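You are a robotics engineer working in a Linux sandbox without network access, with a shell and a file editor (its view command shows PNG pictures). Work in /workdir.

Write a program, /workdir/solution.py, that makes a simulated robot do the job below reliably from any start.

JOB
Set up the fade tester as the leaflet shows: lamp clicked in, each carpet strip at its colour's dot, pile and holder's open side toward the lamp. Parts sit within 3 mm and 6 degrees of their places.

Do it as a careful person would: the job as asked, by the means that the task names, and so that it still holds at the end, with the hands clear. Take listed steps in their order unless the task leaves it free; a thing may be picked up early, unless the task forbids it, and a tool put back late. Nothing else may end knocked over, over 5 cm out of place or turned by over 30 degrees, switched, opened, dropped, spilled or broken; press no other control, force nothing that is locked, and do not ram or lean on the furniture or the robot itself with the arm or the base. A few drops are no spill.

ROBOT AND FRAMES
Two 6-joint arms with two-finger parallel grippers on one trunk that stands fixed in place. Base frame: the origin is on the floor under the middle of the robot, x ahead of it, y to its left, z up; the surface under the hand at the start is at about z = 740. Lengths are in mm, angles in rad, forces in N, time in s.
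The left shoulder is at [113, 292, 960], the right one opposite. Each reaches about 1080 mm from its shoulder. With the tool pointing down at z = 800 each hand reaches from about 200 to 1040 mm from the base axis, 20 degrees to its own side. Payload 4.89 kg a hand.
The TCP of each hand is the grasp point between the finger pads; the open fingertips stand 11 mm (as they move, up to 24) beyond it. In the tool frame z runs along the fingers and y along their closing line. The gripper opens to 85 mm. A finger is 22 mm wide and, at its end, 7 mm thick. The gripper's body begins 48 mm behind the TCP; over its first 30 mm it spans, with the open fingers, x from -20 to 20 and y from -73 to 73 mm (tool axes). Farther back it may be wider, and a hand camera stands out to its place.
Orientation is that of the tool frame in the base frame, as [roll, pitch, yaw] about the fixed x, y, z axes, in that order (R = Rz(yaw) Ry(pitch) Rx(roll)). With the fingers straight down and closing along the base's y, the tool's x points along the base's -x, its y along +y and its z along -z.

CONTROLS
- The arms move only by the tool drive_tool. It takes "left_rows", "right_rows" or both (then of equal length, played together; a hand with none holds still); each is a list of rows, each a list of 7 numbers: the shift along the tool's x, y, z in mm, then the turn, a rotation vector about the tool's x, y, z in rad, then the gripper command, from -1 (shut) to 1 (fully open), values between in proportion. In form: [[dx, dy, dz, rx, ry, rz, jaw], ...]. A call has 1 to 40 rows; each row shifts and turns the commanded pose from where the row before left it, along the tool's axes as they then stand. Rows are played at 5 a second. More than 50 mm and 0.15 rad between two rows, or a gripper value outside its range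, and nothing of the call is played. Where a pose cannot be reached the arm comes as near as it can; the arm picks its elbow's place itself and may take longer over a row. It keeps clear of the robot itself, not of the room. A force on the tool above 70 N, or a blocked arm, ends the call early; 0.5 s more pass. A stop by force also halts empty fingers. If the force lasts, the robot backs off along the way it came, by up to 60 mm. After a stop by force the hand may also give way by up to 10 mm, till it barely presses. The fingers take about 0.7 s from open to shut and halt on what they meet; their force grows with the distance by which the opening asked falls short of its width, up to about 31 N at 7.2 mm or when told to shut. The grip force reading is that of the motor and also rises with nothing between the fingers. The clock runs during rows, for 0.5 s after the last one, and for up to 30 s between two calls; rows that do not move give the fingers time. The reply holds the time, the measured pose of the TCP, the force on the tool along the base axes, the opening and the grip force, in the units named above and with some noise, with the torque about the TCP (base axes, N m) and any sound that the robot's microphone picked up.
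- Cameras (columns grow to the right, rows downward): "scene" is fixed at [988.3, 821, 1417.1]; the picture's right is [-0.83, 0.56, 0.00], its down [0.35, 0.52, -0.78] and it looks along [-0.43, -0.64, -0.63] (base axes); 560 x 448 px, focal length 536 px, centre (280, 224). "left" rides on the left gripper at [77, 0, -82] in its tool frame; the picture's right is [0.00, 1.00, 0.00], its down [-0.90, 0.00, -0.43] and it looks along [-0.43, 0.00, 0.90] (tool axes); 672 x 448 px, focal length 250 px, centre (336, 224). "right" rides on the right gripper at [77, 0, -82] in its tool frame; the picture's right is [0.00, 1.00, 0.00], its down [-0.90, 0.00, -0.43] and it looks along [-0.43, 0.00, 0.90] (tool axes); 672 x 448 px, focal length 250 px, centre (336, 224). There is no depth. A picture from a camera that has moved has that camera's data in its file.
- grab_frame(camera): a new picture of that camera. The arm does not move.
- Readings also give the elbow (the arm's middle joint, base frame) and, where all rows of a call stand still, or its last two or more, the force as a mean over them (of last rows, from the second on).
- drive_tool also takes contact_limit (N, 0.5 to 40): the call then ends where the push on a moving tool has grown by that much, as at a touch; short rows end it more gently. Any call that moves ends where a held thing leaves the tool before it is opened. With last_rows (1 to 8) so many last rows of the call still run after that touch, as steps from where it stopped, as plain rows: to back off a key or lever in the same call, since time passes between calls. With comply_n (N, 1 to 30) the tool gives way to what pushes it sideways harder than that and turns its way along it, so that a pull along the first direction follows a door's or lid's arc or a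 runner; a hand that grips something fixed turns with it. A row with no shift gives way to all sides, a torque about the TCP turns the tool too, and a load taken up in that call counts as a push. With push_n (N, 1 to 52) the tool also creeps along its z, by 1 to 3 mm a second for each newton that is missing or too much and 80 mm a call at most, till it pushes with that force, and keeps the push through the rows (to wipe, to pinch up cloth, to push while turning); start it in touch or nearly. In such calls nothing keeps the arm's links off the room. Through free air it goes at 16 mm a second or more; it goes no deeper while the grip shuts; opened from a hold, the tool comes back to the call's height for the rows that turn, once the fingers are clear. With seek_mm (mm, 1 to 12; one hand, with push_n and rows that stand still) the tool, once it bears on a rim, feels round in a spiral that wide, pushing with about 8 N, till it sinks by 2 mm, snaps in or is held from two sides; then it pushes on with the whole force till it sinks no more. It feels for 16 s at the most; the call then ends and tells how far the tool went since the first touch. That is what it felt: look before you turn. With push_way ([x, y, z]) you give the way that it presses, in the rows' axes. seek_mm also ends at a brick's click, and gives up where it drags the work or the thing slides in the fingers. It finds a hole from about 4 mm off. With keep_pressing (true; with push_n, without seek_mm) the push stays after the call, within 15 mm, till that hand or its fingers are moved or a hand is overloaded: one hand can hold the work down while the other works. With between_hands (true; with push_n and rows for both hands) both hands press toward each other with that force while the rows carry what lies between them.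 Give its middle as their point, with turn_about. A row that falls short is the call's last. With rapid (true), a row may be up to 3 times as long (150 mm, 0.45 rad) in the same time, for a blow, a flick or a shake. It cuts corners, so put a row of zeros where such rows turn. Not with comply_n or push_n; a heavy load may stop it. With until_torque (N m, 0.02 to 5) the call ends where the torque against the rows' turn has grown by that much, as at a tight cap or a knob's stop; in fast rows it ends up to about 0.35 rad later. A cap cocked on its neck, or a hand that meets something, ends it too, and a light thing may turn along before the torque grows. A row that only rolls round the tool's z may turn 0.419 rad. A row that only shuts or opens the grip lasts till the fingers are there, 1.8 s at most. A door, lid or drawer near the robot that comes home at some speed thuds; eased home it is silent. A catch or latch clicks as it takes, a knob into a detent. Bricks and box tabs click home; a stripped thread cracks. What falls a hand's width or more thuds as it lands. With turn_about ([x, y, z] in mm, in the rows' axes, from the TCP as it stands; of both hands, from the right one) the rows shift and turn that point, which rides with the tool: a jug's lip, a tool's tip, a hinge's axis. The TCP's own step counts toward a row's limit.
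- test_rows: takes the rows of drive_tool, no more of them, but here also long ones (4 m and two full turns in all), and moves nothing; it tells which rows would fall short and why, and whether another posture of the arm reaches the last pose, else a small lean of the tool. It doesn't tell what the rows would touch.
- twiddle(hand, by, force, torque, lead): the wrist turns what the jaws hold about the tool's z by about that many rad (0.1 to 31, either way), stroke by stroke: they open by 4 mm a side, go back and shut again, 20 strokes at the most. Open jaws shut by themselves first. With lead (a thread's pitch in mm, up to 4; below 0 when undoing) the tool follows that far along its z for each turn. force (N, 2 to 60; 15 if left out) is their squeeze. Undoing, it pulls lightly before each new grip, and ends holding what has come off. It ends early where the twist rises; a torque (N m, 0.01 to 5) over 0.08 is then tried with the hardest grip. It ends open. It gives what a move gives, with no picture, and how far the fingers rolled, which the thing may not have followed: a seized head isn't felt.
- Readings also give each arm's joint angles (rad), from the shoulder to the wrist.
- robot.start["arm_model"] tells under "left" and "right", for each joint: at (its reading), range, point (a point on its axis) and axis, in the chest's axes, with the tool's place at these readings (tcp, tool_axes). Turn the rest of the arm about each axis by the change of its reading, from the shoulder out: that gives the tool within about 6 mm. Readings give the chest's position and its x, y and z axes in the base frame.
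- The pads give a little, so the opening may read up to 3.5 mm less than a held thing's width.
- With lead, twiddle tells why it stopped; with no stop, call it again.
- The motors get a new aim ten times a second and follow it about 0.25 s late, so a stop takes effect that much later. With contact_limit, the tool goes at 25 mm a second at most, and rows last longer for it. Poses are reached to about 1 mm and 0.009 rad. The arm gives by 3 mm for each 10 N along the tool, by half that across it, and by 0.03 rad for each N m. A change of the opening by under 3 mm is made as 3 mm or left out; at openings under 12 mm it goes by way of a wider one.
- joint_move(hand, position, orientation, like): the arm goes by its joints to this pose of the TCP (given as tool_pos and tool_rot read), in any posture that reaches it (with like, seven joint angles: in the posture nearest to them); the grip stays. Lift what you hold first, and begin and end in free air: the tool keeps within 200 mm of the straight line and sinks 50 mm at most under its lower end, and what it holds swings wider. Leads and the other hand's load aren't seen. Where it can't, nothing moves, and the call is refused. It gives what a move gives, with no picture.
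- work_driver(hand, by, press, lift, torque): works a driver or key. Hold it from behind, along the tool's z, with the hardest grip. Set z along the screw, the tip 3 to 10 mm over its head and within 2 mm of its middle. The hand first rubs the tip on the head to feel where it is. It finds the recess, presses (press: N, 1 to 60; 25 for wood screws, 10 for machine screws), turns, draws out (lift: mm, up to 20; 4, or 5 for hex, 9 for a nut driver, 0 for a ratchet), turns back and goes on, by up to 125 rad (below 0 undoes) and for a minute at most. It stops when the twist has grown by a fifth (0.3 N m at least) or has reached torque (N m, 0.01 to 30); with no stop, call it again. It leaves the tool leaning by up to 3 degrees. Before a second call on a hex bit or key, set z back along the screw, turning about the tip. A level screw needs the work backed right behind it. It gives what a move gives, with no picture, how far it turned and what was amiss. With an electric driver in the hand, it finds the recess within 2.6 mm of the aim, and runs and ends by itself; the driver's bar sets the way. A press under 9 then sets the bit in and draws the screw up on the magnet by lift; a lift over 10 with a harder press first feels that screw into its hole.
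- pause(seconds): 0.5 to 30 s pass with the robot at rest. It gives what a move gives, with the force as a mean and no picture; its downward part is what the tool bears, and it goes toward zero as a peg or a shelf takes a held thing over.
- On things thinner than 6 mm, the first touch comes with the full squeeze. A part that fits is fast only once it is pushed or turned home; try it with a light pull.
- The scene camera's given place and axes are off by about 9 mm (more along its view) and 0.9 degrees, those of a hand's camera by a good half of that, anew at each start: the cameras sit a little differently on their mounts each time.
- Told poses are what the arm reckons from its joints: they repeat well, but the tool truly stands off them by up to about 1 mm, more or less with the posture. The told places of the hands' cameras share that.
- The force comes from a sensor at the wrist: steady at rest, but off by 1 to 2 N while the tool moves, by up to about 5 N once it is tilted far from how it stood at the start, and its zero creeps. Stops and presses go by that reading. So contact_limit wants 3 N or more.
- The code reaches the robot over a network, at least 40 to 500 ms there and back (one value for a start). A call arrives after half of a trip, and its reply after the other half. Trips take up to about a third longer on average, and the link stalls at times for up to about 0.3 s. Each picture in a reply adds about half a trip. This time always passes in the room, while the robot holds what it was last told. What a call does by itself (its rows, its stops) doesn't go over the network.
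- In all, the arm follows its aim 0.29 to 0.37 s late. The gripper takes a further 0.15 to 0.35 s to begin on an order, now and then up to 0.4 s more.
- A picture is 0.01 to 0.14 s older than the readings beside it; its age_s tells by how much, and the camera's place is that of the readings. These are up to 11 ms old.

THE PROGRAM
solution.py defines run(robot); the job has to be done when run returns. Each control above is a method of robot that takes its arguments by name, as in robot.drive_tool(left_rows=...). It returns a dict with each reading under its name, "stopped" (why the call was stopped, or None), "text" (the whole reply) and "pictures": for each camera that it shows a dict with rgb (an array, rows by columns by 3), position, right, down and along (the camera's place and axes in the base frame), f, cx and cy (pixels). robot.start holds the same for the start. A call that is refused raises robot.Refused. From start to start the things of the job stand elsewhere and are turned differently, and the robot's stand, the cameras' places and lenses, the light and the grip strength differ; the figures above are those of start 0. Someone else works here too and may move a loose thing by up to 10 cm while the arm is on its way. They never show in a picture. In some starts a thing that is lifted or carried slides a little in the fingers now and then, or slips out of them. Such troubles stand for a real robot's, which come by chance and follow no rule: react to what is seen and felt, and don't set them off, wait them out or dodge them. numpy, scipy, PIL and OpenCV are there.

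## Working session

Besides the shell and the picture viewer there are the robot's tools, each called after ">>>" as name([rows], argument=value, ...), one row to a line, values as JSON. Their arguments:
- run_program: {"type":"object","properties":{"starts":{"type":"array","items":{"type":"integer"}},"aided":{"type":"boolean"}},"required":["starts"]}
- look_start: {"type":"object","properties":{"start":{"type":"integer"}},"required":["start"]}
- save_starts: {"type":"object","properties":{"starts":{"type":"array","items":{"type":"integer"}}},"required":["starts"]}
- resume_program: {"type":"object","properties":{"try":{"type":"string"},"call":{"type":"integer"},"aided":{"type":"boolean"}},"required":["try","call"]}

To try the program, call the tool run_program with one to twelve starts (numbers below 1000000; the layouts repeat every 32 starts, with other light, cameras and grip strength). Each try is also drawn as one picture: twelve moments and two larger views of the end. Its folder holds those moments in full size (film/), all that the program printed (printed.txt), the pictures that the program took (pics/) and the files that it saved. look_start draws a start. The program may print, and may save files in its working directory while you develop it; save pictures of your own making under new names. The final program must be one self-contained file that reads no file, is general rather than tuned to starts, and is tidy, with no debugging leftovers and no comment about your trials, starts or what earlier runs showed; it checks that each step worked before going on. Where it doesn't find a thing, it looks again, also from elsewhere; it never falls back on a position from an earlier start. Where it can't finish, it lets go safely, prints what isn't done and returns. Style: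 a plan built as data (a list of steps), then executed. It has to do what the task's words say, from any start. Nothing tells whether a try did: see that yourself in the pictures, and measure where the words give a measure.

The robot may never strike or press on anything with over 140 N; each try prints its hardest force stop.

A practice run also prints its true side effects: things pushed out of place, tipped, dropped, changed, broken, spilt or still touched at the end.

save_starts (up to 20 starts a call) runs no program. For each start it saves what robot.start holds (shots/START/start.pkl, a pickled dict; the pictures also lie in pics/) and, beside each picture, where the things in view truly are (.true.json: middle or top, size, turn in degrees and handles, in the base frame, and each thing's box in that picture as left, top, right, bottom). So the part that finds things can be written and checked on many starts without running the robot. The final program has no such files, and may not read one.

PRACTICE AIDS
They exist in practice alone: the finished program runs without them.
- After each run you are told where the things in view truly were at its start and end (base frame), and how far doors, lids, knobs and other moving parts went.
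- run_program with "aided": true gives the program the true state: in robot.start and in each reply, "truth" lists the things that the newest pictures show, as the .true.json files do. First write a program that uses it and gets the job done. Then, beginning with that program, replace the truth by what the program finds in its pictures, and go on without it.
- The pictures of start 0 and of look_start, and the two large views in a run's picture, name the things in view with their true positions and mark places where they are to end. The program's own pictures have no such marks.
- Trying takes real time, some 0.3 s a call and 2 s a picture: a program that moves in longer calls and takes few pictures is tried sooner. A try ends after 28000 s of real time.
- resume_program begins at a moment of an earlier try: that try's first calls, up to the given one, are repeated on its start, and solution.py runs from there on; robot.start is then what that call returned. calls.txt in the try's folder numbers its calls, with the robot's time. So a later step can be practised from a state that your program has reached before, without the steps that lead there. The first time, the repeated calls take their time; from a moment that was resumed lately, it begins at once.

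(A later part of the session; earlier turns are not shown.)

```bash
cd /workdir && ls -la . src && wc -l src/*.py && cat build.sh
```

```text
.:
total 372
drwxr-xr-x  9 agent agent  4096 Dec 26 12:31 .
drwxr-xr-x 22 root  root   4096 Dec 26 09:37 ..
drwxr-xr-x  2 agent agent  4096 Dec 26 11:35 __pycache__
-rwxr-xr-x  1 agent agent   200 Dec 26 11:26 build.sh
-rw-r--r--  1 agent agent   208 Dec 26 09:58 dev.py
-rw-r--r--  1 agent agent  4785 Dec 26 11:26 devhooks.py
-rw-r--r--  1 agent agent   454 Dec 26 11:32 ed.py
-rw-r--r--  1 agent agent   716 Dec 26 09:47 ex1.py
-rw-r--r--  1 agent agent  1914 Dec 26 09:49 ex2.py
-rw-r--r--  1 agent agent  2377 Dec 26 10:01 ex3.py
-rw-r--r--  1 agent agent  3190 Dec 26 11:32 fake.py
-rw-r--r--  1 agent agent 64057 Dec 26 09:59 layouts.pkl
-rw-r--r--  1 agent agent  1256 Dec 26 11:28 leaf.pkl
-rw-r--r--  1 agent agent  1741 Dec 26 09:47 lib0.py
-rw-r--r--  1 agent agent   616 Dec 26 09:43 mont.py
-rw-r--r--  1 agent agent 14971 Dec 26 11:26 old_h_job.txt
-rw-r--r--  1 agent agent   971 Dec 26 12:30 ov.py
-rw-r--r--  1 agent agent  1023 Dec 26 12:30 ovz.py
-rw-r--r--  1 agent agent  1461 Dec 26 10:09 p_c.pkl
-rw-r--r--  1 agent agent   675 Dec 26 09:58 p_t.pkl
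drwxr-xr-x  2 agent agent  4096 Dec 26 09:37 pics
-rw-r--r--  1 agent agent  2982 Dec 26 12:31 rl.py
drwxr-xr-x 20 agent agent  4096 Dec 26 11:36 runs
drwxr-xr-x 26 agent agent  4096 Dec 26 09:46 shots
-rw-r--r--  1 agent agent 94910 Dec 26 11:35 solution.py
drwxr-xr-x  2 agent agent  4096 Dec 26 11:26 src
drwxr-xr-x  3 agent agent  4096 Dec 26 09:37 start0
-rw-r--r--  1 agent agent   610 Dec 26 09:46 t1.py
-rw-r--r--  1 agent agent   786 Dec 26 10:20 t10.py
-rw-r--r--  1 agent agent  2251 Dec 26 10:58 t11.py
-rw-r--r--  1 agent agent  1054 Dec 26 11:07 t12.py
-rw-r--r--  1 agent agent  1440 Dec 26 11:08 t13.py
-rw-r--r--  1 agent agent  2232 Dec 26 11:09 t14.py
-rw-r--r--  1 agent agent  1073 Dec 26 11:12 t15.py
-rw-r--r--  1 agent agent  1025 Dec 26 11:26 t16.py
-rw-r--r--  1 agent agent   321 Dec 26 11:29 t17.py
-rw-r--r--  1 agent agent   998 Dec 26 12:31 t18.py
-rw-r--r--  1 agent agent  1983 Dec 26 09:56 t2.py
-rw-r--r--  1 agent agent  2079 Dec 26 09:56 t3.py
-rw-r--r--  1 agent agent  5784 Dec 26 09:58 t4.py
-rw-r--r--  1 agent agent  2898 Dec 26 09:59 t5.py
-rw-r--r--  1 agent agent  1002 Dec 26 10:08 t6.py
-rw-r--r--  1 agent agent  1115 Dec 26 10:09 t7.py
-rw-r--r--  1 agent agent  2589 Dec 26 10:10 t8.py
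-rw-r--r--  1 agent agent   678 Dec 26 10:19 t9.py
-rw-r--r--  1 agent agent   768 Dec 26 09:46 tab.py
drwxr-xr-x  2 agent agent  4096 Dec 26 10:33 view
-rw-r--r--  1 agent agent   291 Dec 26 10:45 x_retry.py
-rw-r--r--  1 agent agent   136 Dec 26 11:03 x_survey.py

src:
total 116
drwxr-xr-x 2 agent agent  4096 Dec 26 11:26 .
drwxr-xr-x 9 agent agent  4096 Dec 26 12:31 ..
-rw-r--r-- 1 agent agent  6606 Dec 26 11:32 a_geom.py
-rw-r--r-- 1 agent agent  9924 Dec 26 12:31 b_parts.py
-rw-r--r-- 1 agent agent  8965 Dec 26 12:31 c_vision.py
-rw-r--r-- 1 agent agent 11867 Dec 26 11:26 d_search.py
-rw-r--r-- 1 agent agent  9341 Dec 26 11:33 e_arm.py
-rw-r--r-- 1 agent agent  9347 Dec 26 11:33 f_room.py
-rw-r--r-- 1 agent agent 13805 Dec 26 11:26 g_scene.py
-rw-r--r-- 1 agent agent 20547 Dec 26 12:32 h_job.py
  195 src/a_geom.py
  214 src/b_parts.py
  175 src/c_vision.py
  237 src/d_search.py
  193 src/e_arm.py
  181 src/f_room.py
  252 src/g_scene.py
  419 src/h_job.py
 1866 total
#!/bin/bash
cd /workdir
cat src/[a-z]_*.py > solution.py
if [ "$1" != final ]; then cat devhooks.py >> solution.py; for f in "$@"; do cat $f >> solution.py; done; fi
python3 -m py_compile solution.py
```

```bash
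cd /workdir && cat src/a_geom.py src/b_parts.py
```

```text
import functools
import itertools
import math
from collections import Counter, namedtuple

import cv2
import numpy as np
from scipy.optimize import linear_sum_assignment
from scipy.spatial import Delaunay
from scipy.spatial.transform import Rotation

# ---------------------------------------------------------------- frames

TABLE = 740.0
UP = np.array([0.0, 0.0, 1.0])
HANDS = ("left", "right")


def frame(pos=(0, 0, 0), rot=None):
    """A 4 x 4 pose."""
    pose = np.eye(4)
    pose[:3, 3] = pos
    if rot is not None:
        pose[:3, :3] = rot
    return pose


def spin(vector):
    return cv2.Rodrigues(np.asarray(vector, float))[0]


def spin_of(rot):
    return Rotation.from_matrix(rot).as_rotvec()


def nudge(six):
    """The pose made of a shift and a rotation vector."""
    return frame(six[:3], spin(six[3:]))


def standing(x, y, yaw=0.0, z=TABLE):
    return frame((x, y, z), spin((0, 0, yaw)))


def turned(x=0.0, y=0.0, z=0.0):
    return frame(rot=spin((x, y, z)))


def inverse(pose):
    return np.linalg.inv(pose)


def carry(pose, points):
    return np.asarray(points, float) @ pose[:3, :3].T + pose[:3, 3]


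def shifted(pose, by):
    return frame(pose[:3, 3] + by, pose[:3, :3])


def yaw_of(pose):
    return math.atan2(pose[1, 0], pose[0, 0])


def wrap(angle):
    return (angle + math.pi) % (2 * math.pi) - math.pi


def unit(vector):
    return vector / np.maximum(np.linalg.norm(vector, axis=-1, keepdims=True), 1e-9)


def cross(a, b):
    return np.array([a[1] * b[2] - a[2] * b[1], a[2] * b[0] - a[0] * b[2], a[0] * b[1] - a[1] * b[0]])


def heading(angle):
    return np.array([math.cos(angle), math.sin(angle), 0.0])


def apart(a, b):
    """Level distance between two poses."""
    return float(np.linalg.norm(a[:2, 3] - b[:2, 3]))


# ---------------------------------------------------------------- shapes

class Shape:
    """Solids and the edges that a camera can see on them, in the thing's own frame."""

    def __init__(self, step=2.5, sheer=False):
        self.step, self.sheer = step, sheer
        self.points = np.zeros((0, 3))
        self.tangents = np.zeros((0, 3))
        self.flanks, self.boxes, self.drums = [], [], []

    def add(self, points, tangents):
        self.points = np.vstack([self.points, points])
        self.tangents = np.vstack([self.tangents, np.broadcast_to(tangents, points.shape)])
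        return self

    def _shares(self, length):
        count = max(2, int(length / self.step + 0.37))
        return ((np.arange(count) + 0.7) / (count + 0.4))[:, None]

    def line(self, a, b):
        a, b = np.array(a, float), np.array(b, float)
        return self.add(a + self._shares(np.linalg.norm(b - a)) * (b - a), unit(b - a))

    def loop(self, corners, z):
        for a, b in zip(corners, [*corners[1:], corners[0]]):
            self.line((*a, z), (*b, z))
        return self

    def posts(self, corners, z0, z1):
        for corner in corners:
            self.line((*corner, z0), (*corner, z1))
        return self

    def circle(self, radius, z, centre=(0, 0)):
        count = max(12, int(2 * math.pi * radius / self.step + 0.37))
        angle = np.arange(count) * 2 * math.pi / count
        out = np.column_stack([np.cos(angle), np.sin(angle), 0 * angle])
        return self.add(radius * out + (*centre, z), np.cross(UP, out))

    def flank(self, radius, z0, z1):
        """The two outlines of a cylinder, which depend on where it is seen from."""
        self.flanks.append((radius, z0 + self._shares(z1 - z0) * (z1 - z0)))
        return self

    def box(self, low, high):
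        self.boxes.append((np.minimum(low, high).astype(float), np.maximum(low, high).astype(float)))
        return self

    def drum(self, radius, z0, z1):
        self.drums.append((radius, z0, z1))
        return self

    def edges(self, eye):
        """The points and tangents of the edges that the shape itself does not hide from an eye."""
        points, tangents = [self.points], [self.tangents]
        towards, far = math.atan2(eye[1], eye[0]), math.hypot(eye[0], eye[1])
        for radius, heights in self.flanks:
            half = math.acos(min(1.0, radius / max(far, 1e-6)))
            for side in (-half, half):
                points.append(radius * heading(towards + side) + heights * UP)
                tangents.append(np.tile(UP, (len(heights), 1)))
        points, tangents = np.vstack(points), np.vstack(tangents)
        keep = self.sheer | ~self.hides(eye, points, -0.15)
        return points[keep], tangents[keep]

    def hides(self, eye, points, grow):
        """Which of the points lie behind one of the solids."""
        ray = points - eye
        ray = np.where(np.abs(ray) < 1e-9, 1e-9, ray)
        hidden = np.zeros(len(points), bool)
        for low, high in self.boxes:
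            a, b = (low - grow - eye) / ray, (high + grow - eye) / ray
            enter, leave = np.minimum(a, b).max(1), np.maximum(a, b).min(1)
            hidden |= (enter < leave) & (enter < 1) & (leave > 0)
        for radius, z0, z1 in self.drums:
            square = (ray[:, :2] ** 2).sum(1)
            middle = -(ray[:, :2] @ eye[:2]) / square
            spread = middle ** 2 - (eye[:2] @ eye[:2] - (radius + grow) ** 2) / square
            half = np.sqrt(np.maximum(spread, 0))
            a, b = (z0 - grow - eye[2]) / ray[:, 2], (z1 + grow - eye[2]) / ray[:, 2]
            enter = np.maximum(middle - half, np.minimum(a, b))
            leave = np.minimum(middle + half, np.maximum(a, b))
            hidden |= (enter < leave) & (enter < 1) & (leave > 0)
        return hidden


def rectangle(half_x, half_y, x=0.0, y=0.0):
    return [(x - half_x, y - half_y), (x + half_x, y - half_y),
            (x + half_x, y + half_y), (x - half_x, y + half_y)]


def fingertip(gap):
    """How far the fingertips stand beyond the TCP at an opening."""
    return math.sqrt(57.5 ** 2 - (gap / 2 - 5.7) ** 2) - 33.0


def gripper_shape(gap):
    """The gripper in the tool frame, as it blocks the view."""
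    shape, tip, half = Shape(), fingertip(gap), gap / 2
    shape.box((-21, -40, -140), (21, 40, -46)).box((-33, -33, -140), (33, 33, -66))
    for side in (-1, 1):
        shape.box((-11, side * half, tip - 38), (11, side * (half + 8), tip))
        shape.box((-14, side * half, tip - 60), (14, side * (half + 18), tip - 28))
        shape.box((-20, side * (half / 2 - 4), -80), (20, side * (half + 12), -42))
        shape.box((-20, side * (0.8 * half + 5), -42), (20, side * (half + 12), tip - 40))
        shape.box((-14, side * half, -80), (14, side * (half + 34), tip - 44))
    return shape


# ---------------------------------------------------------------- the tester and its parts
# A part's frame has its origin in the middle of its foot and z up. On the tester its x points
# away from the lamp, so a holder's open side and a strip's pile face along -x.

DECK = TABLE + 43.7
SLOT_RADIUS, DOT_RADIUS = 64.05, 88.45
HUES = {"red": 3.0, "blue": 230.0, "green": 100.0, "yellow": 42.0}
RACK_PLACES = (-87, -29, 29, 87)
LEAFLET_SLOPE = math.radians(60.2)


def tester_shape():
    shape = Shape(3.1).circle(99.6, 0)
    for quarter in range(4):
        out = heading(quarter * math.pi / 2)
        middle, across = SLOT_RADIUS * out, np.cross(UP, out)
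        shape.circle(9.5, 0.2, DOT_RADIUS * out[:2])
        for half_x, half_y in ((12.6, 26.6), (9.8, 23.85)):
            corners = [(middle + x * out + y * across)[:2] for x, y in rectangle(half_x, half_y)]
            shape.loop(corners, 12).loop(corners, 0)
        for side in (-1, 1):
            far = middle + side * (12.6 * out + 26.6 * across) + 12 * UP
            shape.box(middle + side * (9.8 * out - 26.6 * across), far)
            shape.box(middle + side * (23.85 * across - 12.6 * out), far)
    shape.circle(9.7, 22.3).circle(5.2, 22.3).circle(9.7, 9).flank(9.7, 9, 21).drum(9.7, 0, 22.3)
    shape.circle(18.45, 0).flank(18.45, 0, 6).drum(18.45, 0, 6).drum(15.5, 0, 9)
    return shape.drum(103, TABLE - DECK, -2)


def leaflet_shape():
    """The card in its own plane: x along its foot, y up its slope."""
    shape = Shape(12).loop(rectangle(209.5, 153, y=153), 0).line((0, 5, 0), (0, 276, 0))
    for y in (5, 99, 187, 276):
        shape.line((-201, y, 0), (201, y, 0))
    for x, start in ((-201, 5), (201, 5), (-100.5, 99), (100.5, 99)):
        shape.line((x, start, 0), (x, 276, 0))
    return shape.box((-209.5, 0, -3), (209.5, 306, 0))


def lamp_shape():
    shape = Shape(1.6).circle(6.3, 103).circle(7.5, 88).flank(7.5, 88, 102).flank(6.5, 27, 88)
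    shape.circle(7.5, 27).flank(7.5, 13, 27).circle(7.5, 12).flank(4.5, 0, 12).circle(4.5, 0)
    return shape.drum(7.5, 88, 102).drum(6.3, 12, 103).drum(7.5, 12, 27).drum(4.5, 0, 12)


def rack_shape():
    shape = Shape(3).loop(rectangle(110, 37), 8).loop(rectangle(110, 37), 0).box((-110, -37, 0), (110, 37, 8))
    for x in RACK_PLACES:
        shape.loop(rectangle(9.45, 23.45, x), 29.2).box((x - 9.45, -23.45, 0), (x + 9.45, 23.45, 29.2))
    return shape


def sleeve_shape(outer, inner, height):
    shape = Shape(2.2, sheer=True).circle(outer, height).circle(inner, height).circle(outer, 0)
    return shape.flank(outer, 0, height).drum(outer, 0, height)


def lid_shape():
    shape = Shape(2.0).circle(8.8, 31.7).flank(9.85, 18.7, 30.7).circle(9.85, 18.7)
    shape.circle(23.9, 18.7).circle(26.1, 16.6).circle(25.9, 0).flank(26, 0, 16)
    return shape.drum(9.85, 0, 30.7).drum(25.9, 0, 16.6)


def holder_shape():
    half = [(9, 23), (-9, 23), (-9, 15.5), (-6.55, 15.5), (-6.55, 20.55), (6.55, 20.55)]
    shape = Shape(2.0).loop(half + [(x, -y) for x, y in half[::-1]], 66)
    shape.loop(rectangle(9, 23), 0).posts(rectangle(9, 23), 0, 66)
    shape.posts([(-9, 15.5), (-9, -15.5)], 14, 66).line((-9, -15.5, 14), (-9, 15.5, 14))
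    shape.box((-9, -23, 0), (9, 23, 14)).box((6.55, -23, 0), (9, 23, 66))
    for side in (-1, 1):
        shape.box((-9, side * 23, 0), (9, side * 20.55, 66))
        shape.box((-9, side * 23, 0), (-6.55, side * 15.5, 66))
    return shape


def strip_shape():
    backing, pile = rectangle(1.45, 19.45, 4.05), [(2.6, -18.3), (-4.45, -18.3), (-4.45, 18.3), (2.6, 18.3)]
    shape = Shape(2.0).loop(backing, 95).loop(backing, 0).posts(backing, 0, 95).posts(pile[1:3], 0.8, 94.2)
    for a, b in zip(pile, pile[1:]):
        shape.line((*a, 94.2), (*b, 94.2)).line((*a, 0.8), (*b, 0.8))
    return shape.box((2.6, -19.45, 0), (5.5, 19.45, 95)).box((-4.45, -18.3, 0.8), (2.6, 18.3, 94.2))


def hood_shape():
    corners = rectangle(8.95, 22.95)
    shape = Shape(2.0).loop(corners, 28.8).loop(corners, 25.6).loop(corners, 0).posts(corners, 0, 28.8)
    return shape.loop(rectangle(6.5, 20.5), 0).box((-8.95, -22.95, 0), (8.95, 22.95, 28.8))


# Solids are upright prisms with rounded corners: (half x, half y, rounding, bottom, top).

def tester_solids(pose):
    slots = [(pose @ turned(z=k * math.pi / 2) @ frame((SLOT_RADIUS, 0, 0)), 12.6, 26.6, 0, 0, 12) for k in range(4)]
    return [(pose, 0, 0, 104, -60, 0), (pose, 0, 0, 18.5, 0, 9), (pose, 0, 0, 9.7, 0, 22.3), *slots]


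def rack_solids(pose):
    return [(pose, 110, 37, 0, 0, 8)] + [(pose @ frame((x, 0, 0)), 9.5, 23.5, 0, 0, 29) for x in RACK_PLACES]


def stand_solids(pose):
    return [(pose, 0, 0, 40, 0, 8), (pose, 0, 0, 10, 0, 20)]


def leaflet_solids(pose):
    """The card, and the wall that it stands before."""
    wall = standing(pose[0, 3], pose[1, 3], yaw_of(pose)) @ frame((0, 330, 0))
    return [(pose @ frame((0, 153, 0)), 212, 156, 0, -25, 2), (wall, 2000, 100, 0, -100, 2000)]


class Kind:
    """What is known of a sort of part.

    hold: how far below its top the fingers pinch it; gates: heights over the deck at which its
    foot has to enter something; seat: where its foot ends; turns: in how many turns about its z it
    is alike (0 if round); sure: the evidence that it takes to believe in it; foot: its height over
    the table where it is kept; reversible: whether it is alike at both ends.
    """

    def __init__(self, name, shape, solids, hold, gates, seat, turns, sure, foot=0.0, reversible=False):
        self.name, self.shape, self.solids = name, shape, solids
        self.hold, self.gates, self.seat, self.turns = hold, gates, seat, turns
        self.sure, self.foot, self.reversible, self.round = sure, foot, reversible, turns == 0
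        self.height = max(solid[4] for solid in solids)
        self.centre = self.height / 2 * UP
        hull = Shape(12)
        for half_x, half_y, radius, bottom, top in solids:
            for z in np.linspace(bottom, top, 2 + int((top - bottom) // 30)):
                if radius:
                    hull.circle(radius, z)
                else:
                    corners = rectangle(half_x, half_y)
                    hull.loop(corners, z).add(np.array([(*corner, z) for corner in corners]), UP)
        self.hull = hull.points

    def flip(self, x=0, y=0, z=0):
        """Half turns about the part's middle."""
        return frame(self.centre) @ turned(*(math.pi * np.array([x, y, z]))) @ frame(-self.centre)

    def mistakes(self, upright):
        """The flips that leave the outline much as it is, yet matter."""
        flips = [self.flip(z=1)] * (self.turns == 1)
        if not (self.reversible or upright):
            flips += [self.flip(y=1)] + [self.flip(x=1)] * (self.turns == 1)
        return flips

    def alike(self, pose):
        """The poses in which a part stands just as it does in pose."""
        if self.round and abs(pose[2, 2]) < 0.97:
            pose = pose @ turned(z=math.atan2(pose[2, 1], pose[2, 0]))
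        count = self.turns or 16
        ends = [pose] + [pose @ self.flip(x=1)] * self.reversible
        return [end @ turned(z=2 * math.pi * k / count) for end in ends for k in range(count) if end[2, 2] > -0.9
                or not self.reversible]

    def resting(self, up, yaw, floor=TABLE):
        """The pose over the origin in which the part's direction up points up."""
        axis = cross(up, UP)
        axis = unit(axis) if np.linalg.norm(axis) > 1e-6 else np.array([1.0, 0.0, 0.0])
        pose = turned(z=yaw) @ turned(*(axis * math.acos(np.clip(up[2], -1, 1)))) @ frame(-self.centre)
        return shifted(pose, (floor - self.lowest(pose)) * UP)

    def sides(self):
        """The directions that point up when the part lies on a side."""
        return [heading(k * math.pi / 2) for k in {0: (0,), 1: (0, 2, 1, 3), 2: (0, 1)}[self.turns]]

    def lowest(self, pose):
        return float(carry(pose, self.hull)[:, 2].min())


LAMP = Kind("lamp tube", lamp_shape(), [(0, 0, 4.5, 0, 12), (0, 0, 7.5, 12, 103)],
            hold=10, gates=(22.3,), seat=10.8, turns=0, sure=0.22, foot=8)
AMBER = Kind("amber sleeve", sleeve_shape(13.4, 10.5, 110), [(0, 0, 13.5, 0, 110)],
             hold=16, gates=(114, 22.3), seat=9.3, turns=0, sure=0.24, reversible=True)
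CLEAR = Kind("clear sleeve", sleeve_shape(22, 19.2, 125), [(0, 0, 22, 0, 125)],
             hold=16, gates=(119.3, 9), seat=0.0, turns=0, sure=0.19, reversible=True)
LID = Kind("lamp lid", lid_shape(), [(0, 0, 26, 0, 18.7), (0, 0, 9.85, 18.7, 32)],
           hold=1.5, gates=(125,), seat=115.0, turns=0, sure=0.3)
HOLDER = Kind("holder", holder_shape(), [(9, 23, 0, 0, 66)],
              hold=9, gates=(12,), seat=-0.7, turns=1, sure=0.2)
STRIP = Kind("strip", strip_shape(), [(5.5, 19.5, 0, 0, 95)],
             hold=12, gates=(65.3,), seat=14.5, turns=1, sure=0.22, foot=8, reversible=True)
HOOD = Kind("hood", hood_shape(), [(9, 23, 0, 0, 28.8)],
            hold=10, gates=(109.5,), seat=84.5, turns=2, sure=0.34)
TESTER, LEAFLET, RACK = tester_shape(), leaflet_shape(), rack_shape()


class Part:
    """One of the things to be fitted.

    While it is lost, pose tells where it was last. strayed: it has been lost at some time;
    confirmed: it was taken for lost, but found just where it had been.
    """

    def __init__(self, kind, pose, colour=None, lost=False):
        self.kind, self.pose, self.colour, self.lost = kind, pose, colour, lost
        self.seated, self.slot = False, None
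        self.strayed = self.confirmed = False

    @property
    def name(self):
        return f"{self.colour} {self.kind.name}" if self.colour else self.kind.name

    @property
    def middle(self):
        return carry(self.pose, self.kind.centre)

    @property
    def solids(self):
        return [(self.pose, *solid) for solid in self.kind.solids]

    def lose(self):
        self.lost, self.strayed, self.seated, self.slot = True, True, False, None
```

```bash
cd /workdir && cat src/c_vision.py src/d_search.py
```

```text
# ---------------------------------------------------------------- fitting shapes to pictures

def edge_field(image, floor):
    """Per pixel, the doubled direction of the edge there, near 1 in size on a clear edge."""
    gx, gy = (cv2.Sobel(image, cv2.CV_32F, *order, scale=0.125) for order in ((1, 0), (0, 1)))
    mean = np.full((1, 3), 1 / 3, np.float32)
    xx, yy, xy = (cv2.transform(product, mean) for product in (gx * gx, gy * gy, gx * gy))
    scale = cv2.dilate(xx + yy, np.ones((3, 3), np.uint8)) + floor ** 2
    return np.dstack([(xx - yy) / scale, 2 * xy / scale])


def sample(image, pixels, how=cv2.INTER_LINEAR):
    """The image at a two-dimensional array of pixel places."""
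    return cv2.remap(image, pixels.astype(np.float32), None, how, borderMode=cv2.BORDER_REPLICATE)


class View:
    """One picture. mounts holds, for each camera, how it truly sits against what is told."""

    def __init__(self, name, picture, mounts, tool=None, gap=None):
        self.name, self.mounts = name, mounts
        axes = np.column_stack([picture["right"], picture["down"], picture["along"]])
        self.told = frame(picture["position"], Rotation.from_matrix(axes).as_matrix())
        self.focal = picture["f"]
        self.centre = np.array([picture["cx"], picture["cy"]]) - 0.5
        self.image = cv2.GaussianBlur(np.asarray(picture["rgb"], np.float32), (0, 0), 0.65)
        self.size = np.array(self.image.shape[1::-1])
        grain = np.median(np.linalg.norm(np.diff(self.image, axis=1), axis=2)) / math.sqrt(3)
        self.floor = max(1.5, 2.5 * float(grain))
        self.field = cv2.GaussianBlur(edge_field(self.image, self.floor), (0, 0), 0.6)
        self.gripper = [] if tool is None else [(gripper_shape(gap + 3.5), tool)]

    def correct(self, shift):
        self.told = shifted(self.told, shift)

    @property
    def camera(self):
        return self.told @ self.mounts[self.name]

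    def project(self, points, pose=None, camera=None):
        """Pixels of points that are given in the frame pose."""
        to_camera = inverse(self.camera if camera is None else camera)
        seen = carry(to_camera if pose is None else to_camera @ pose, points)
        return seen[..., :2] / np.maximum(seen[..., 2:], 1.0) * self.focal + self.centre

    def shows(self, points, blockers=(), camera=None):
        """Which points are inside the picture and hidden by none of the (shape, pose) blockers."""
        camera = self.camera if camera is None else camera
        pixels = self.project(points, camera=camera)
        shown = ((pixels > 3) & (pixels < self.size - 4)).all(1)
        for shape, pose in self.gripper + list(blockers):
            if shown.any():
                back = inverse(pose)
                shown[shown] = ~shape.hides(carry(back, camera[:3, 3]), carry(back, points[shown]), 0.8)
        return shown

    def edges(self, shape, pose, blockers=(), camera=None):
        """The visible edge points of a shape: in its frame, with tangents, pixels and normals."""
        camera = self.camera if camera is None else camera
        points, tangents = shape.edges(carry(inverse(pose), camera[:3, 3]))
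        keep = self.shows(carry(pose, points), blockers, camera)
        points, tangents = points[keep], tangents[keep]
        pixels = self.project(points, pose, camera)
        run = self.project(points + tangents, pose, camera) - pixels
        keep = np.linalg.norm(run, axis=1) > 0.15
        return points[keep], tangents[keep], pixels[keep], unit(run[keep])[:, ::-1] * (1, -1)

    def support(self, pixels, normals):
        """How well edges of the picture lie under the given ones, from -1 to 1."""
        field = sample(self.field, pixels)
        x, y = normals[..., 0], normals[..., 1]
        return field[..., 0] * (x * x - y * y) + field[..., 1] * 2 * x * y

    def nearest_edges(self, pixels, normals, reach):
        """Along each normal, the way to the likeliest edge, and how far to trust it."""
        steps = np.arange(-reach - 1.5, reach + 1.51, 0.5)
        line = pixels[:, None] + steps[:, None] * normals[:, None]
        aside = (normals[:, ::-1] * (1.2, -1.2))[:, None]
        profile = sum(sample(self.image, line + k * aside, cv2.INTER_CUBIC) for k in (-1, 0, 1)) / 3
        slope = np.linalg.norm(profile[:, 2:] - profile[:, :-2], axis=2) / math.sqrt(3)
        before, here, after, steps = slope[:, :-2], slope[:, 1:-1], slope[:, 2:], steps[2:-2]
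        merit = ((here >= before) & (here > after)) * np.sqrt(here) * np.exp(-(steps / reach) ** 2)
        best = np.arange(len(pixels)), merit.argmax(1)
        bend = np.minimum(before[best] - 2 * here[best] + after[best], -1e-6)
        way = steps[best[1]] + np.clip(0.25 * (before[best] - after[best]) / bend, -0.5, 0.5)
        return way, (merit[best] > 0) * here[best] ** 2 / (here[best] ** 2 + (2 * self.floor) ** 2)

    def colours(self, points, blockers=()):
        points = points[self.shows(points, blockers)]
        return sample(self.image, self.project(points)[None])[0] if len(points) else np.zeros((0, 3))


def adjust(views, shape, place, spread, reaches, blockers=()):
    """The numbers x, about spread in size, for which a shape's edges best meet the pictures.

    place(x, view) gives the pose of the shape and that of the camera.
    """
    spread = np.asarray(spread, float)
    x = np.zeros(len(spread))
    for reach in reaches:
        slopes, misses, trusts = [], [], []
        for view in views:
            pose, camera = place(x, view)
            points, _, pixels, normals = view.edges(shape, pose, blockers, camera)
            if len(points) < 8:
                continue
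            way, trust = view.nearest_edges(pixels, normals, reach)
            moved = [view.project(points, *place(x + 1e-3 * step, view)) for step in np.diag(spread)]
            slopes.append(1e3 * ((np.array(moved) - pixels) * normals).sum(2).T)
            misses.append(way)
            trusts.append(trust)
        if not slopes:
            break
        slope, miss, trust = np.vstack(slopes), np.concatenate(misses), np.concatenate(trusts)
        step = np.zeros(len(x))
        for _ in range(5):
            weight = trust / (1 + ((miss - slope @ step) / (0.4 * reach)) ** 2) ** 2
            step = np.linalg.solve(slope.T @ (slope * weight[:, None]) + np.eye(len(x)),
                                   slope.T @ (weight * miss) - x / spread)
        x = x + step * spread
    return x


def refine(views, shape, pose, spread, blockers=(), about=None, reaches=(3, 2, 1.5, 1.5)):
    """A pose fitted to the pictures.

    spread gives the likely shifts and turns, in the frame about or else in the shape's own.
    """
    about = pose if about is None else about
    local = inverse(about) @ pose

    def place(x, view):
        return about @ nudge(x) @ local, view.camera
    return about @ nudge(adjust(views, shape, place, np.maximum(spread, 1e-4), reaches, blockers)) @ local


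def evidence(views, shape, pose, blockers=()):
    """The mean support for a shape's visible edges, and their count."""
    values = [np.zeros(0)]
    for view in views:
        _, _, pixels, normals = view.edges(shape, pose, blockers)
        if len(pixels):
            values.append(view.support(pixels[None], normals[None])[0])
    values = np.concatenate(values)
    return float(values.sum() / (len(values) + 10)), len(values)


def sweep(views, shape, pose, ranges, blockers=(), about=None, stay=0.05):
    """The best supported pose on a grid round a pose.

    ranges maps an axis (0 to 2 shifts, 3 to 5 turns) to its reach and its step; stay is the
    support that a pose at the edge of the grid must gain to win.
    """
    about = pose if about is None else about
    local = inverse(about) @ pose
    axes = [np.arange(-(reach // step), reach // step + 1) * step for reach, step in ranges.values()]
    grid = np.zeros((int(np.prod([len(axis) for axis in axes])), 6))
    grid[:, list(ranges)] = np.stack(np.meshgrid(*axes, indexing="ij"), -1).reshape(-1, len(axes))
    turns = Rotation.from_rotvec(grid[:, 3:]).as_matrix().transpose(0, 2, 1)
    total, count = np.zeros(len(grid)), 0
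    for view in views:
        points, tangents, _, _ = view.edges(shape, pose, blockers)
        skip = len(points) // 150 + 1
        points, tangents = carry(local, points[::skip]), tangents[::skip] @ local[:3, :3].T
        for start in range(0, len(grid) if len(points) else 0, 4000):
            some = slice(start, start + 4000)
            moved = points @ turns[some] + grid[some, None, :3]
            pixels = view.project(moved, about)
            run = unit(view.project(moved + tangents @ turns[some], about) - pixels)
            total[some] -= view.support(pixels, run).sum(1)
        count += len(points)
    far = np.linalg.norm(grid[:, list(ranges)] / [reach for reach, _ in ranges.values()], axis=1)
    return about @ nudge(grid[np.argmax(total / max(count, 1) - stay * far)]) @ local


# ---------------------------------------------------------------- finding things

class Plan:
    """A square map of the table, onto which pictures are laid at a chosen height."""

    def __init__(self, views, middle, reach, cell=2.0):
        self.views, self.cell = views, cell
        steps = np.arange(-reach, reach, cell)
        self.xy = np.stack(np.meshgrid(middle[0] + steps, middle[1] + steps), -1)
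        self.layers = {}

    def lay(self, view, z):
        """The picture as if all in it lay at the height z, and where that is not hidden."""
        points = np.dstack([self.xy, np.full(self.xy.shape[:2], z)])
        coarse = points[2::5, 2::5]
        shown = view.shows(coarse.reshape(-1, 3)).reshape(coarse.shape[:2]).astype(np.uint8)
        shown = cv2.resize(cv2.erode(shown, np.ones((3, 3), np.uint8)), points.shape[:2])
        return sample(view.image, view.project(points)), shown > 0

    def layer(self, level):
        """For twelve directions, how well the pictures agree on an edge at a height in cells."""
        if level not in self.layers:
            total, count = 0.0, 0.7
            for view in self.views:
                image, shown = self.lay(view, level * self.cell)
                total = total + edge_field(image, view.floor) * shown[..., None]
                count = count + shown
            field = (total / count[..., None]).astype(np.float32)
            angles = np.arange(12) * math.pi / 6
            self.layers[level] = [
                (100 * cv2.blur(cv2.dilate(-field[..., 0] * math.cos(angle) - field[..., 1] * math.sin(angle),
                                           np.ones((2, 2), np.uint8)), (2, 2), anchor=(0, 0))).astype(np.int8)
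                for angle in angles]
        return self.layers[level]

    def match(self, shape, pose, lowest=-math.inf):
        """How well the edges that show from above fit, were the pose moved to each cell.

        Only edges that run about level, and higher than lowest, take part.
        """
        points, tangents = shape.edges(carry(inverse(pose), pose[:3, 3] + 600 * UP))
        points, tangents = carry(pose, points), tangents @ pose[:3, :3].T
        keep = np.flatnonzero((np.abs(tangents[:, 2]) < 0.75) & (points[:, 2] > lowest))
        keep = keep[np.linspace(0, len(keep) - 1, min(len(keep), 70)).astype(int)]
        cells = np.rint(points[keep] / self.cell).astype(int)
        ways = np.rint(np.arctan2(tangents[keep, 1], tangents[keep, 0]) * 12 / math.pi).astype(int) % 12
        size = len(self.xy)
        total = np.zeros((size, size), np.int16)
        for (x, y, level), way in zip(cells.tolist(), ways):
            total[max(0, -y):size - max(0, y), max(0, -x):size - max(0, x)] += \
                self.layer(level)[way][max(0, y):size - max(0, -y), max(0, x):size - max(0, -x)]
        return total / np.float32(100 * (len(keep) + 8))

    def likeliest(self, shape, poses, count, spacing=14, lowest=-math.inf):
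        """The best few places for a shape in any of the poses, which lie over the origin."""
        best = np.full(self.xy.shape[:2], -1, np.float32)
        which = np.zeros(best.shape, int)
        for index, pose in enumerate(poses):
            score = self.match(shape, pose, lowest)
            which[score > best] = index
            best = np.maximum(best, score)
        found = []
        for _ in range(count):
            cell = np.unravel_index(best.argmax(), best.shape)
            found.append((float(best[cell]), shifted(poses[which[cell]], (*self.xy[cell], 0))))
            best[np.linalg.norm(self.xy - self.xy[cell], axis=2) < spacing] = -1
        return found


def chroma(colours):
    return np.ptp(colours, axis=-1) / (colours.max(-1) + 25)


def hue(colours):
    """The hue of the mean of some colours, in degrees."""
    red, green, blue = np.reshape(colours, (-1, 3)).mean(0)
    return math.degrees(math.atan2(math.sqrt(3) * (green - blue), 2 * red - green - blue))


def name_hues(hues):
    """Different colour names for up to four hues."""
    misses = [[abs(wrap(math.radians(value - known))) for known in HUES.values()] for value in hues]
    return [list(HUES)[k] for k in linear_sum_assignment(np.square(misses))[1]]


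def spot_tester(view, middle, reach):
    """The likeliest dark disc with a pale hub and four coloured dots: its score and pose."""
    plan = Plan([view], middle, reach + 120, 2.5)
    image, shown = plan.lay(view, DECK)
    light = np.where(shown, np.log(image.mean(2) + 10), 4.0).astype(np.float32)
    tint = (chroma(image) * shown).astype(np.float32)
    x, y = np.meshgrid(*[np.arange(-46, 47) * plan.cell] * 2)

    def mean(values, inner, outer, centres=((0, 0),)):
        spans = [np.hypot(x - centre[0], y - centre[1]) for centre in centres]
        mask = sum((span >= inner) & (span < outer) for span in spans)
        return cv2.filter2D(values, -1, (mask / mask.sum()).astype(np.float32))

    disc = mean(light, 0, 13) - mean(light, 30, 50) + 0.7 * (mean(light, 104, 114) - mean(light, 80, 97))
    disc = 0.3 * np.minimum(disc, 1.2) - mean(tint, 30, 97)
    disc[np.abs(plan.xy - middle[:2]).max(2) > reach] = -9
    found = []
    for yaw in np.radians(np.arange(0, 90, 5)):
        score = disc + mean(tint, 0, 8, [DOT_RADIUS * heading(yaw + k * math.pi / 2) for k in range(4)])
        found.append((float(score.max()), standing(*plan.xy.reshape(-1, 2)[score.argmax()], yaw, DECK)))
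    return max(found, key=lambda entry: entry[0])


def calibrate(views, tester, reaches):
    """Fit one camera's seat on its hand, and the tester's pose, to several pictures of it."""
    mounts, name = views[0].mounts, views[0].name
    mount = mounts[name]

    def moved(x):
        return tester @ standing(x[6], x[7], x[8], 0)

    def place(x, view):
        return moved(x), view.told @ mount @ nudge(x[:6])
    x = adjust(views, TESTER, place, (5, 5, 10, 0.01, 0.01, 0.01, 10, 10, 0.05), reaches)
    mounts[name] = mount @ nudge(x[:6])
    return moved(x)


def first_calibration(views, middle):
    """Calibrate from nothing but a rough place of the tester. Gives its pose, or None."""
    mounts, name = views[0].mounts, views[0].name
    mounts[name] = np.eye(4)
    seen = []
    for view in views:
        pose = spot_tester(view, middle, 45)[1]
        pose = sweep([view], TESTER, pose, {0: (14, 2), 1: (14, 2), 2: (21, 3), 5: (0.04, 0.04)}, stay=0)
        pose = refine([view], TESTER, pose, (5, 5, 5, 0.02, 0.02, 0.05), reaches=(5, 4, 3, 2))
        if evidence([view], TESTER, pose)[0] > 0.3:
            seen.append((view, pose))
    if len(seen) < 2:
        return None
    rows = np.vstack([np.hstack([view.told[:3, :3], -np.eye(3)[:, :2]]) for view, _ in seen])
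    wanted = np.concatenate([DECK * UP - pose[:3, 3] for _, pose in seen])
    *shift, x, y = np.linalg.lstsq(rows, wanted, rcond=None)[0]
    mounts[name] = frame(shift)
    return calibrate(views, standing(x, y, yaw_of(seen[0][1]), DECK), (5, 4, 3, 2, 1.5))


def dot_colours(views, tester):
    """The colour name of the dot at each of the four slots."""
    hues = []
    for slot in range(4):
        dot = Shape(3).circle(4, 0, (DOT_RADIUS + 3) * heading(slot * math.pi / 2)[:2]).points
        hues.append(hue(np.vstack([view.colours(carry(tester, dot), [(TESTER, tester)]) for view in views])))
    return name_hues(hues)


def find_fixture(plan, shape, poses, spread, ranges):
    """The pose of something large that stays where it is, or None."""
    fits = [refine(plan.views, shape, sweep(plan.views, shape, pose, ranges, stay=0), spread, reaches=(5, 3, 2, 1.5))
            for _, pose in plan.likeliest(shape, poses, 3, spacing=30)]
    value, pose = max(((evidence(plan.views, shape, pose)[0], pose) for pose in fits), key=lambda entry: entry[0])
    return pose if value > 0.27 else None


def find_rack(plan):
    poses = [standing(0, 0, yaw) for yaw in np.radians(np.arange(0, 180, 3))]
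    return find_fixture(plan, RACK, poses, (3, 3, 0.5, 0, 0, 0.03), {0: (60, 2)})


def strip_colours(views, pose, blockers):
    """The colours that show where a strip's pile should be, and those where its backing should be."""
    y, z = (values.ravel() for values in np.meshgrid(np.linspace(-14, 14, 6), np.linspace(8, 87, 12)))
    faces = [((-1, 0, 0), (-6, y, z)), ((0, 1, 0), (-2, 19.6, z[::6])), ((0, -1, 0), (-2, -19.6, z[::6])),
             ((0, 0, 1), (-2, y[:12], 95.5)), ((1, 0, 0), (6.5, y, z))]
    seen = []
    for normal, places in faces:
        points = carry(pose, np.column_stack(np.broadcast_arrays(*places)))
        facing = [view for view in views if unit(view.camera[:3, 3] - points.mean(0)) @ pose[:3, :3] @ normal > 0.25]
        seen.append(np.vstack([np.zeros((0, 3))] + [view.colours(points, blockers) for view in facing]))
    return np.vstack(seen[:-1]), seen[-1]


def strip_cue(views, pose, colour, blockers):
    """From -1 to 1: how well the colours suit a strip of a colour in a pose."""
    def off_backing(colours):
        tint = np.median(chroma(colours)) * heading(math.radians(hue(colours)))
        return np.clip(np.linalg.norm(tint - 0.28 * heading(math.radians(33))) / 0.12 - 1, -1, 1)

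    pile, backing = strip_colours(views, pose, blockers)
    votes = [(len(backing), -off_backing(backing))] if len(backing) else []
    if len(pile):
        votes.append((len(pile), off_backing(pile) if colour in (None, name_hues([hue(pile)])[0]) else -1))
    return sum(count * vote for count, vote in votes) / (sum(count for count, _ in votes) + 10)


def judge(views, part, pose, blockers):
    """The evidence for a part in a pose, and the count of edge points that it rests on."""
    value, count = evidence(views, part.kind.shape, pose, blockers)
    if part.kind is STRIP:
        value += 0.06 * (strip_cue(views, pose, part.colour, blockers) - 0.5)
    return value, count


def fit_part(views, kind, pose, blockers, free=False):
    """A part's pose refined: shifted and turned on what it rests on, or, if free, in every way."""
    spread = (4, 4, 4, 0.1, 0.1, 0.1) if free else (3, 3, 0.5, 0, 0, 0.1)
    reaches = (5, 3, 2, 1.5, 1.5) if free else (3, 2, 1.5, 1.5)
    return refine(views, kind.shape, pose, spread, blockers, frame(carry(pose, kind.centre)), reaches)


def fit_and_judge(views, part, pose, blockers, lead=0.0, upright=False, free=False):
    """Fit a part, also in the flips that it may be mistaken for. Gives the best evidence and its pose.

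    lead is the evidence by which a flip has to be better.
    """
    poses = [fit_part(views, part.kind, pose, blockers, free)]
    poses += [fit_part(views, part.kind, poses[0] @ flip, blockers, free) for flip in part.kind.mistakes(upright)]
    marks = [judge(views, part, each, blockers) for each in poses]
    best = np.argmax([(value - 0.15 + lead * (index == 0)) * count for index, (value, count) in enumerate(marks)])
    return marks[best][0], poses[best]


def resting_guesses(plan, kind, ups, floors, count):
    """Where a part may lie with one of some directions up, the likeliest first."""
    found = []
    for up in ups:
        whole = 0 if kind.round and abs(up[2]) > 0.99 else 360
        poses = [kind.resting(up, yaw) for yaw in np.radians(np.arange(0, whole or 1, 10 if kind.height < 80 else 7.5))]
        found += plan.likeliest(kind.shape, [shifted(pose, floor * UP) for pose in poses for floor in floors], count)
    return [pose for _, pose in sorted(found, key=lambda entry: -entry[0])]


def slants(kind):
    """Directions spread over all the ways in which a part may lean."""
    ups = []
    for tilt in np.radians(np.arange(18, 91 if kind.reversible else 163, 18)):
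        count = 1 if kind.round else round(12 * math.sin(tilt) / kind.turns)
        ups += [math.sin(tilt) * heading(2 * math.pi * k / count / max(kind.turns, 1)) + math.cos(tilt) * UP
                for k in range(count)]
    return ups
```

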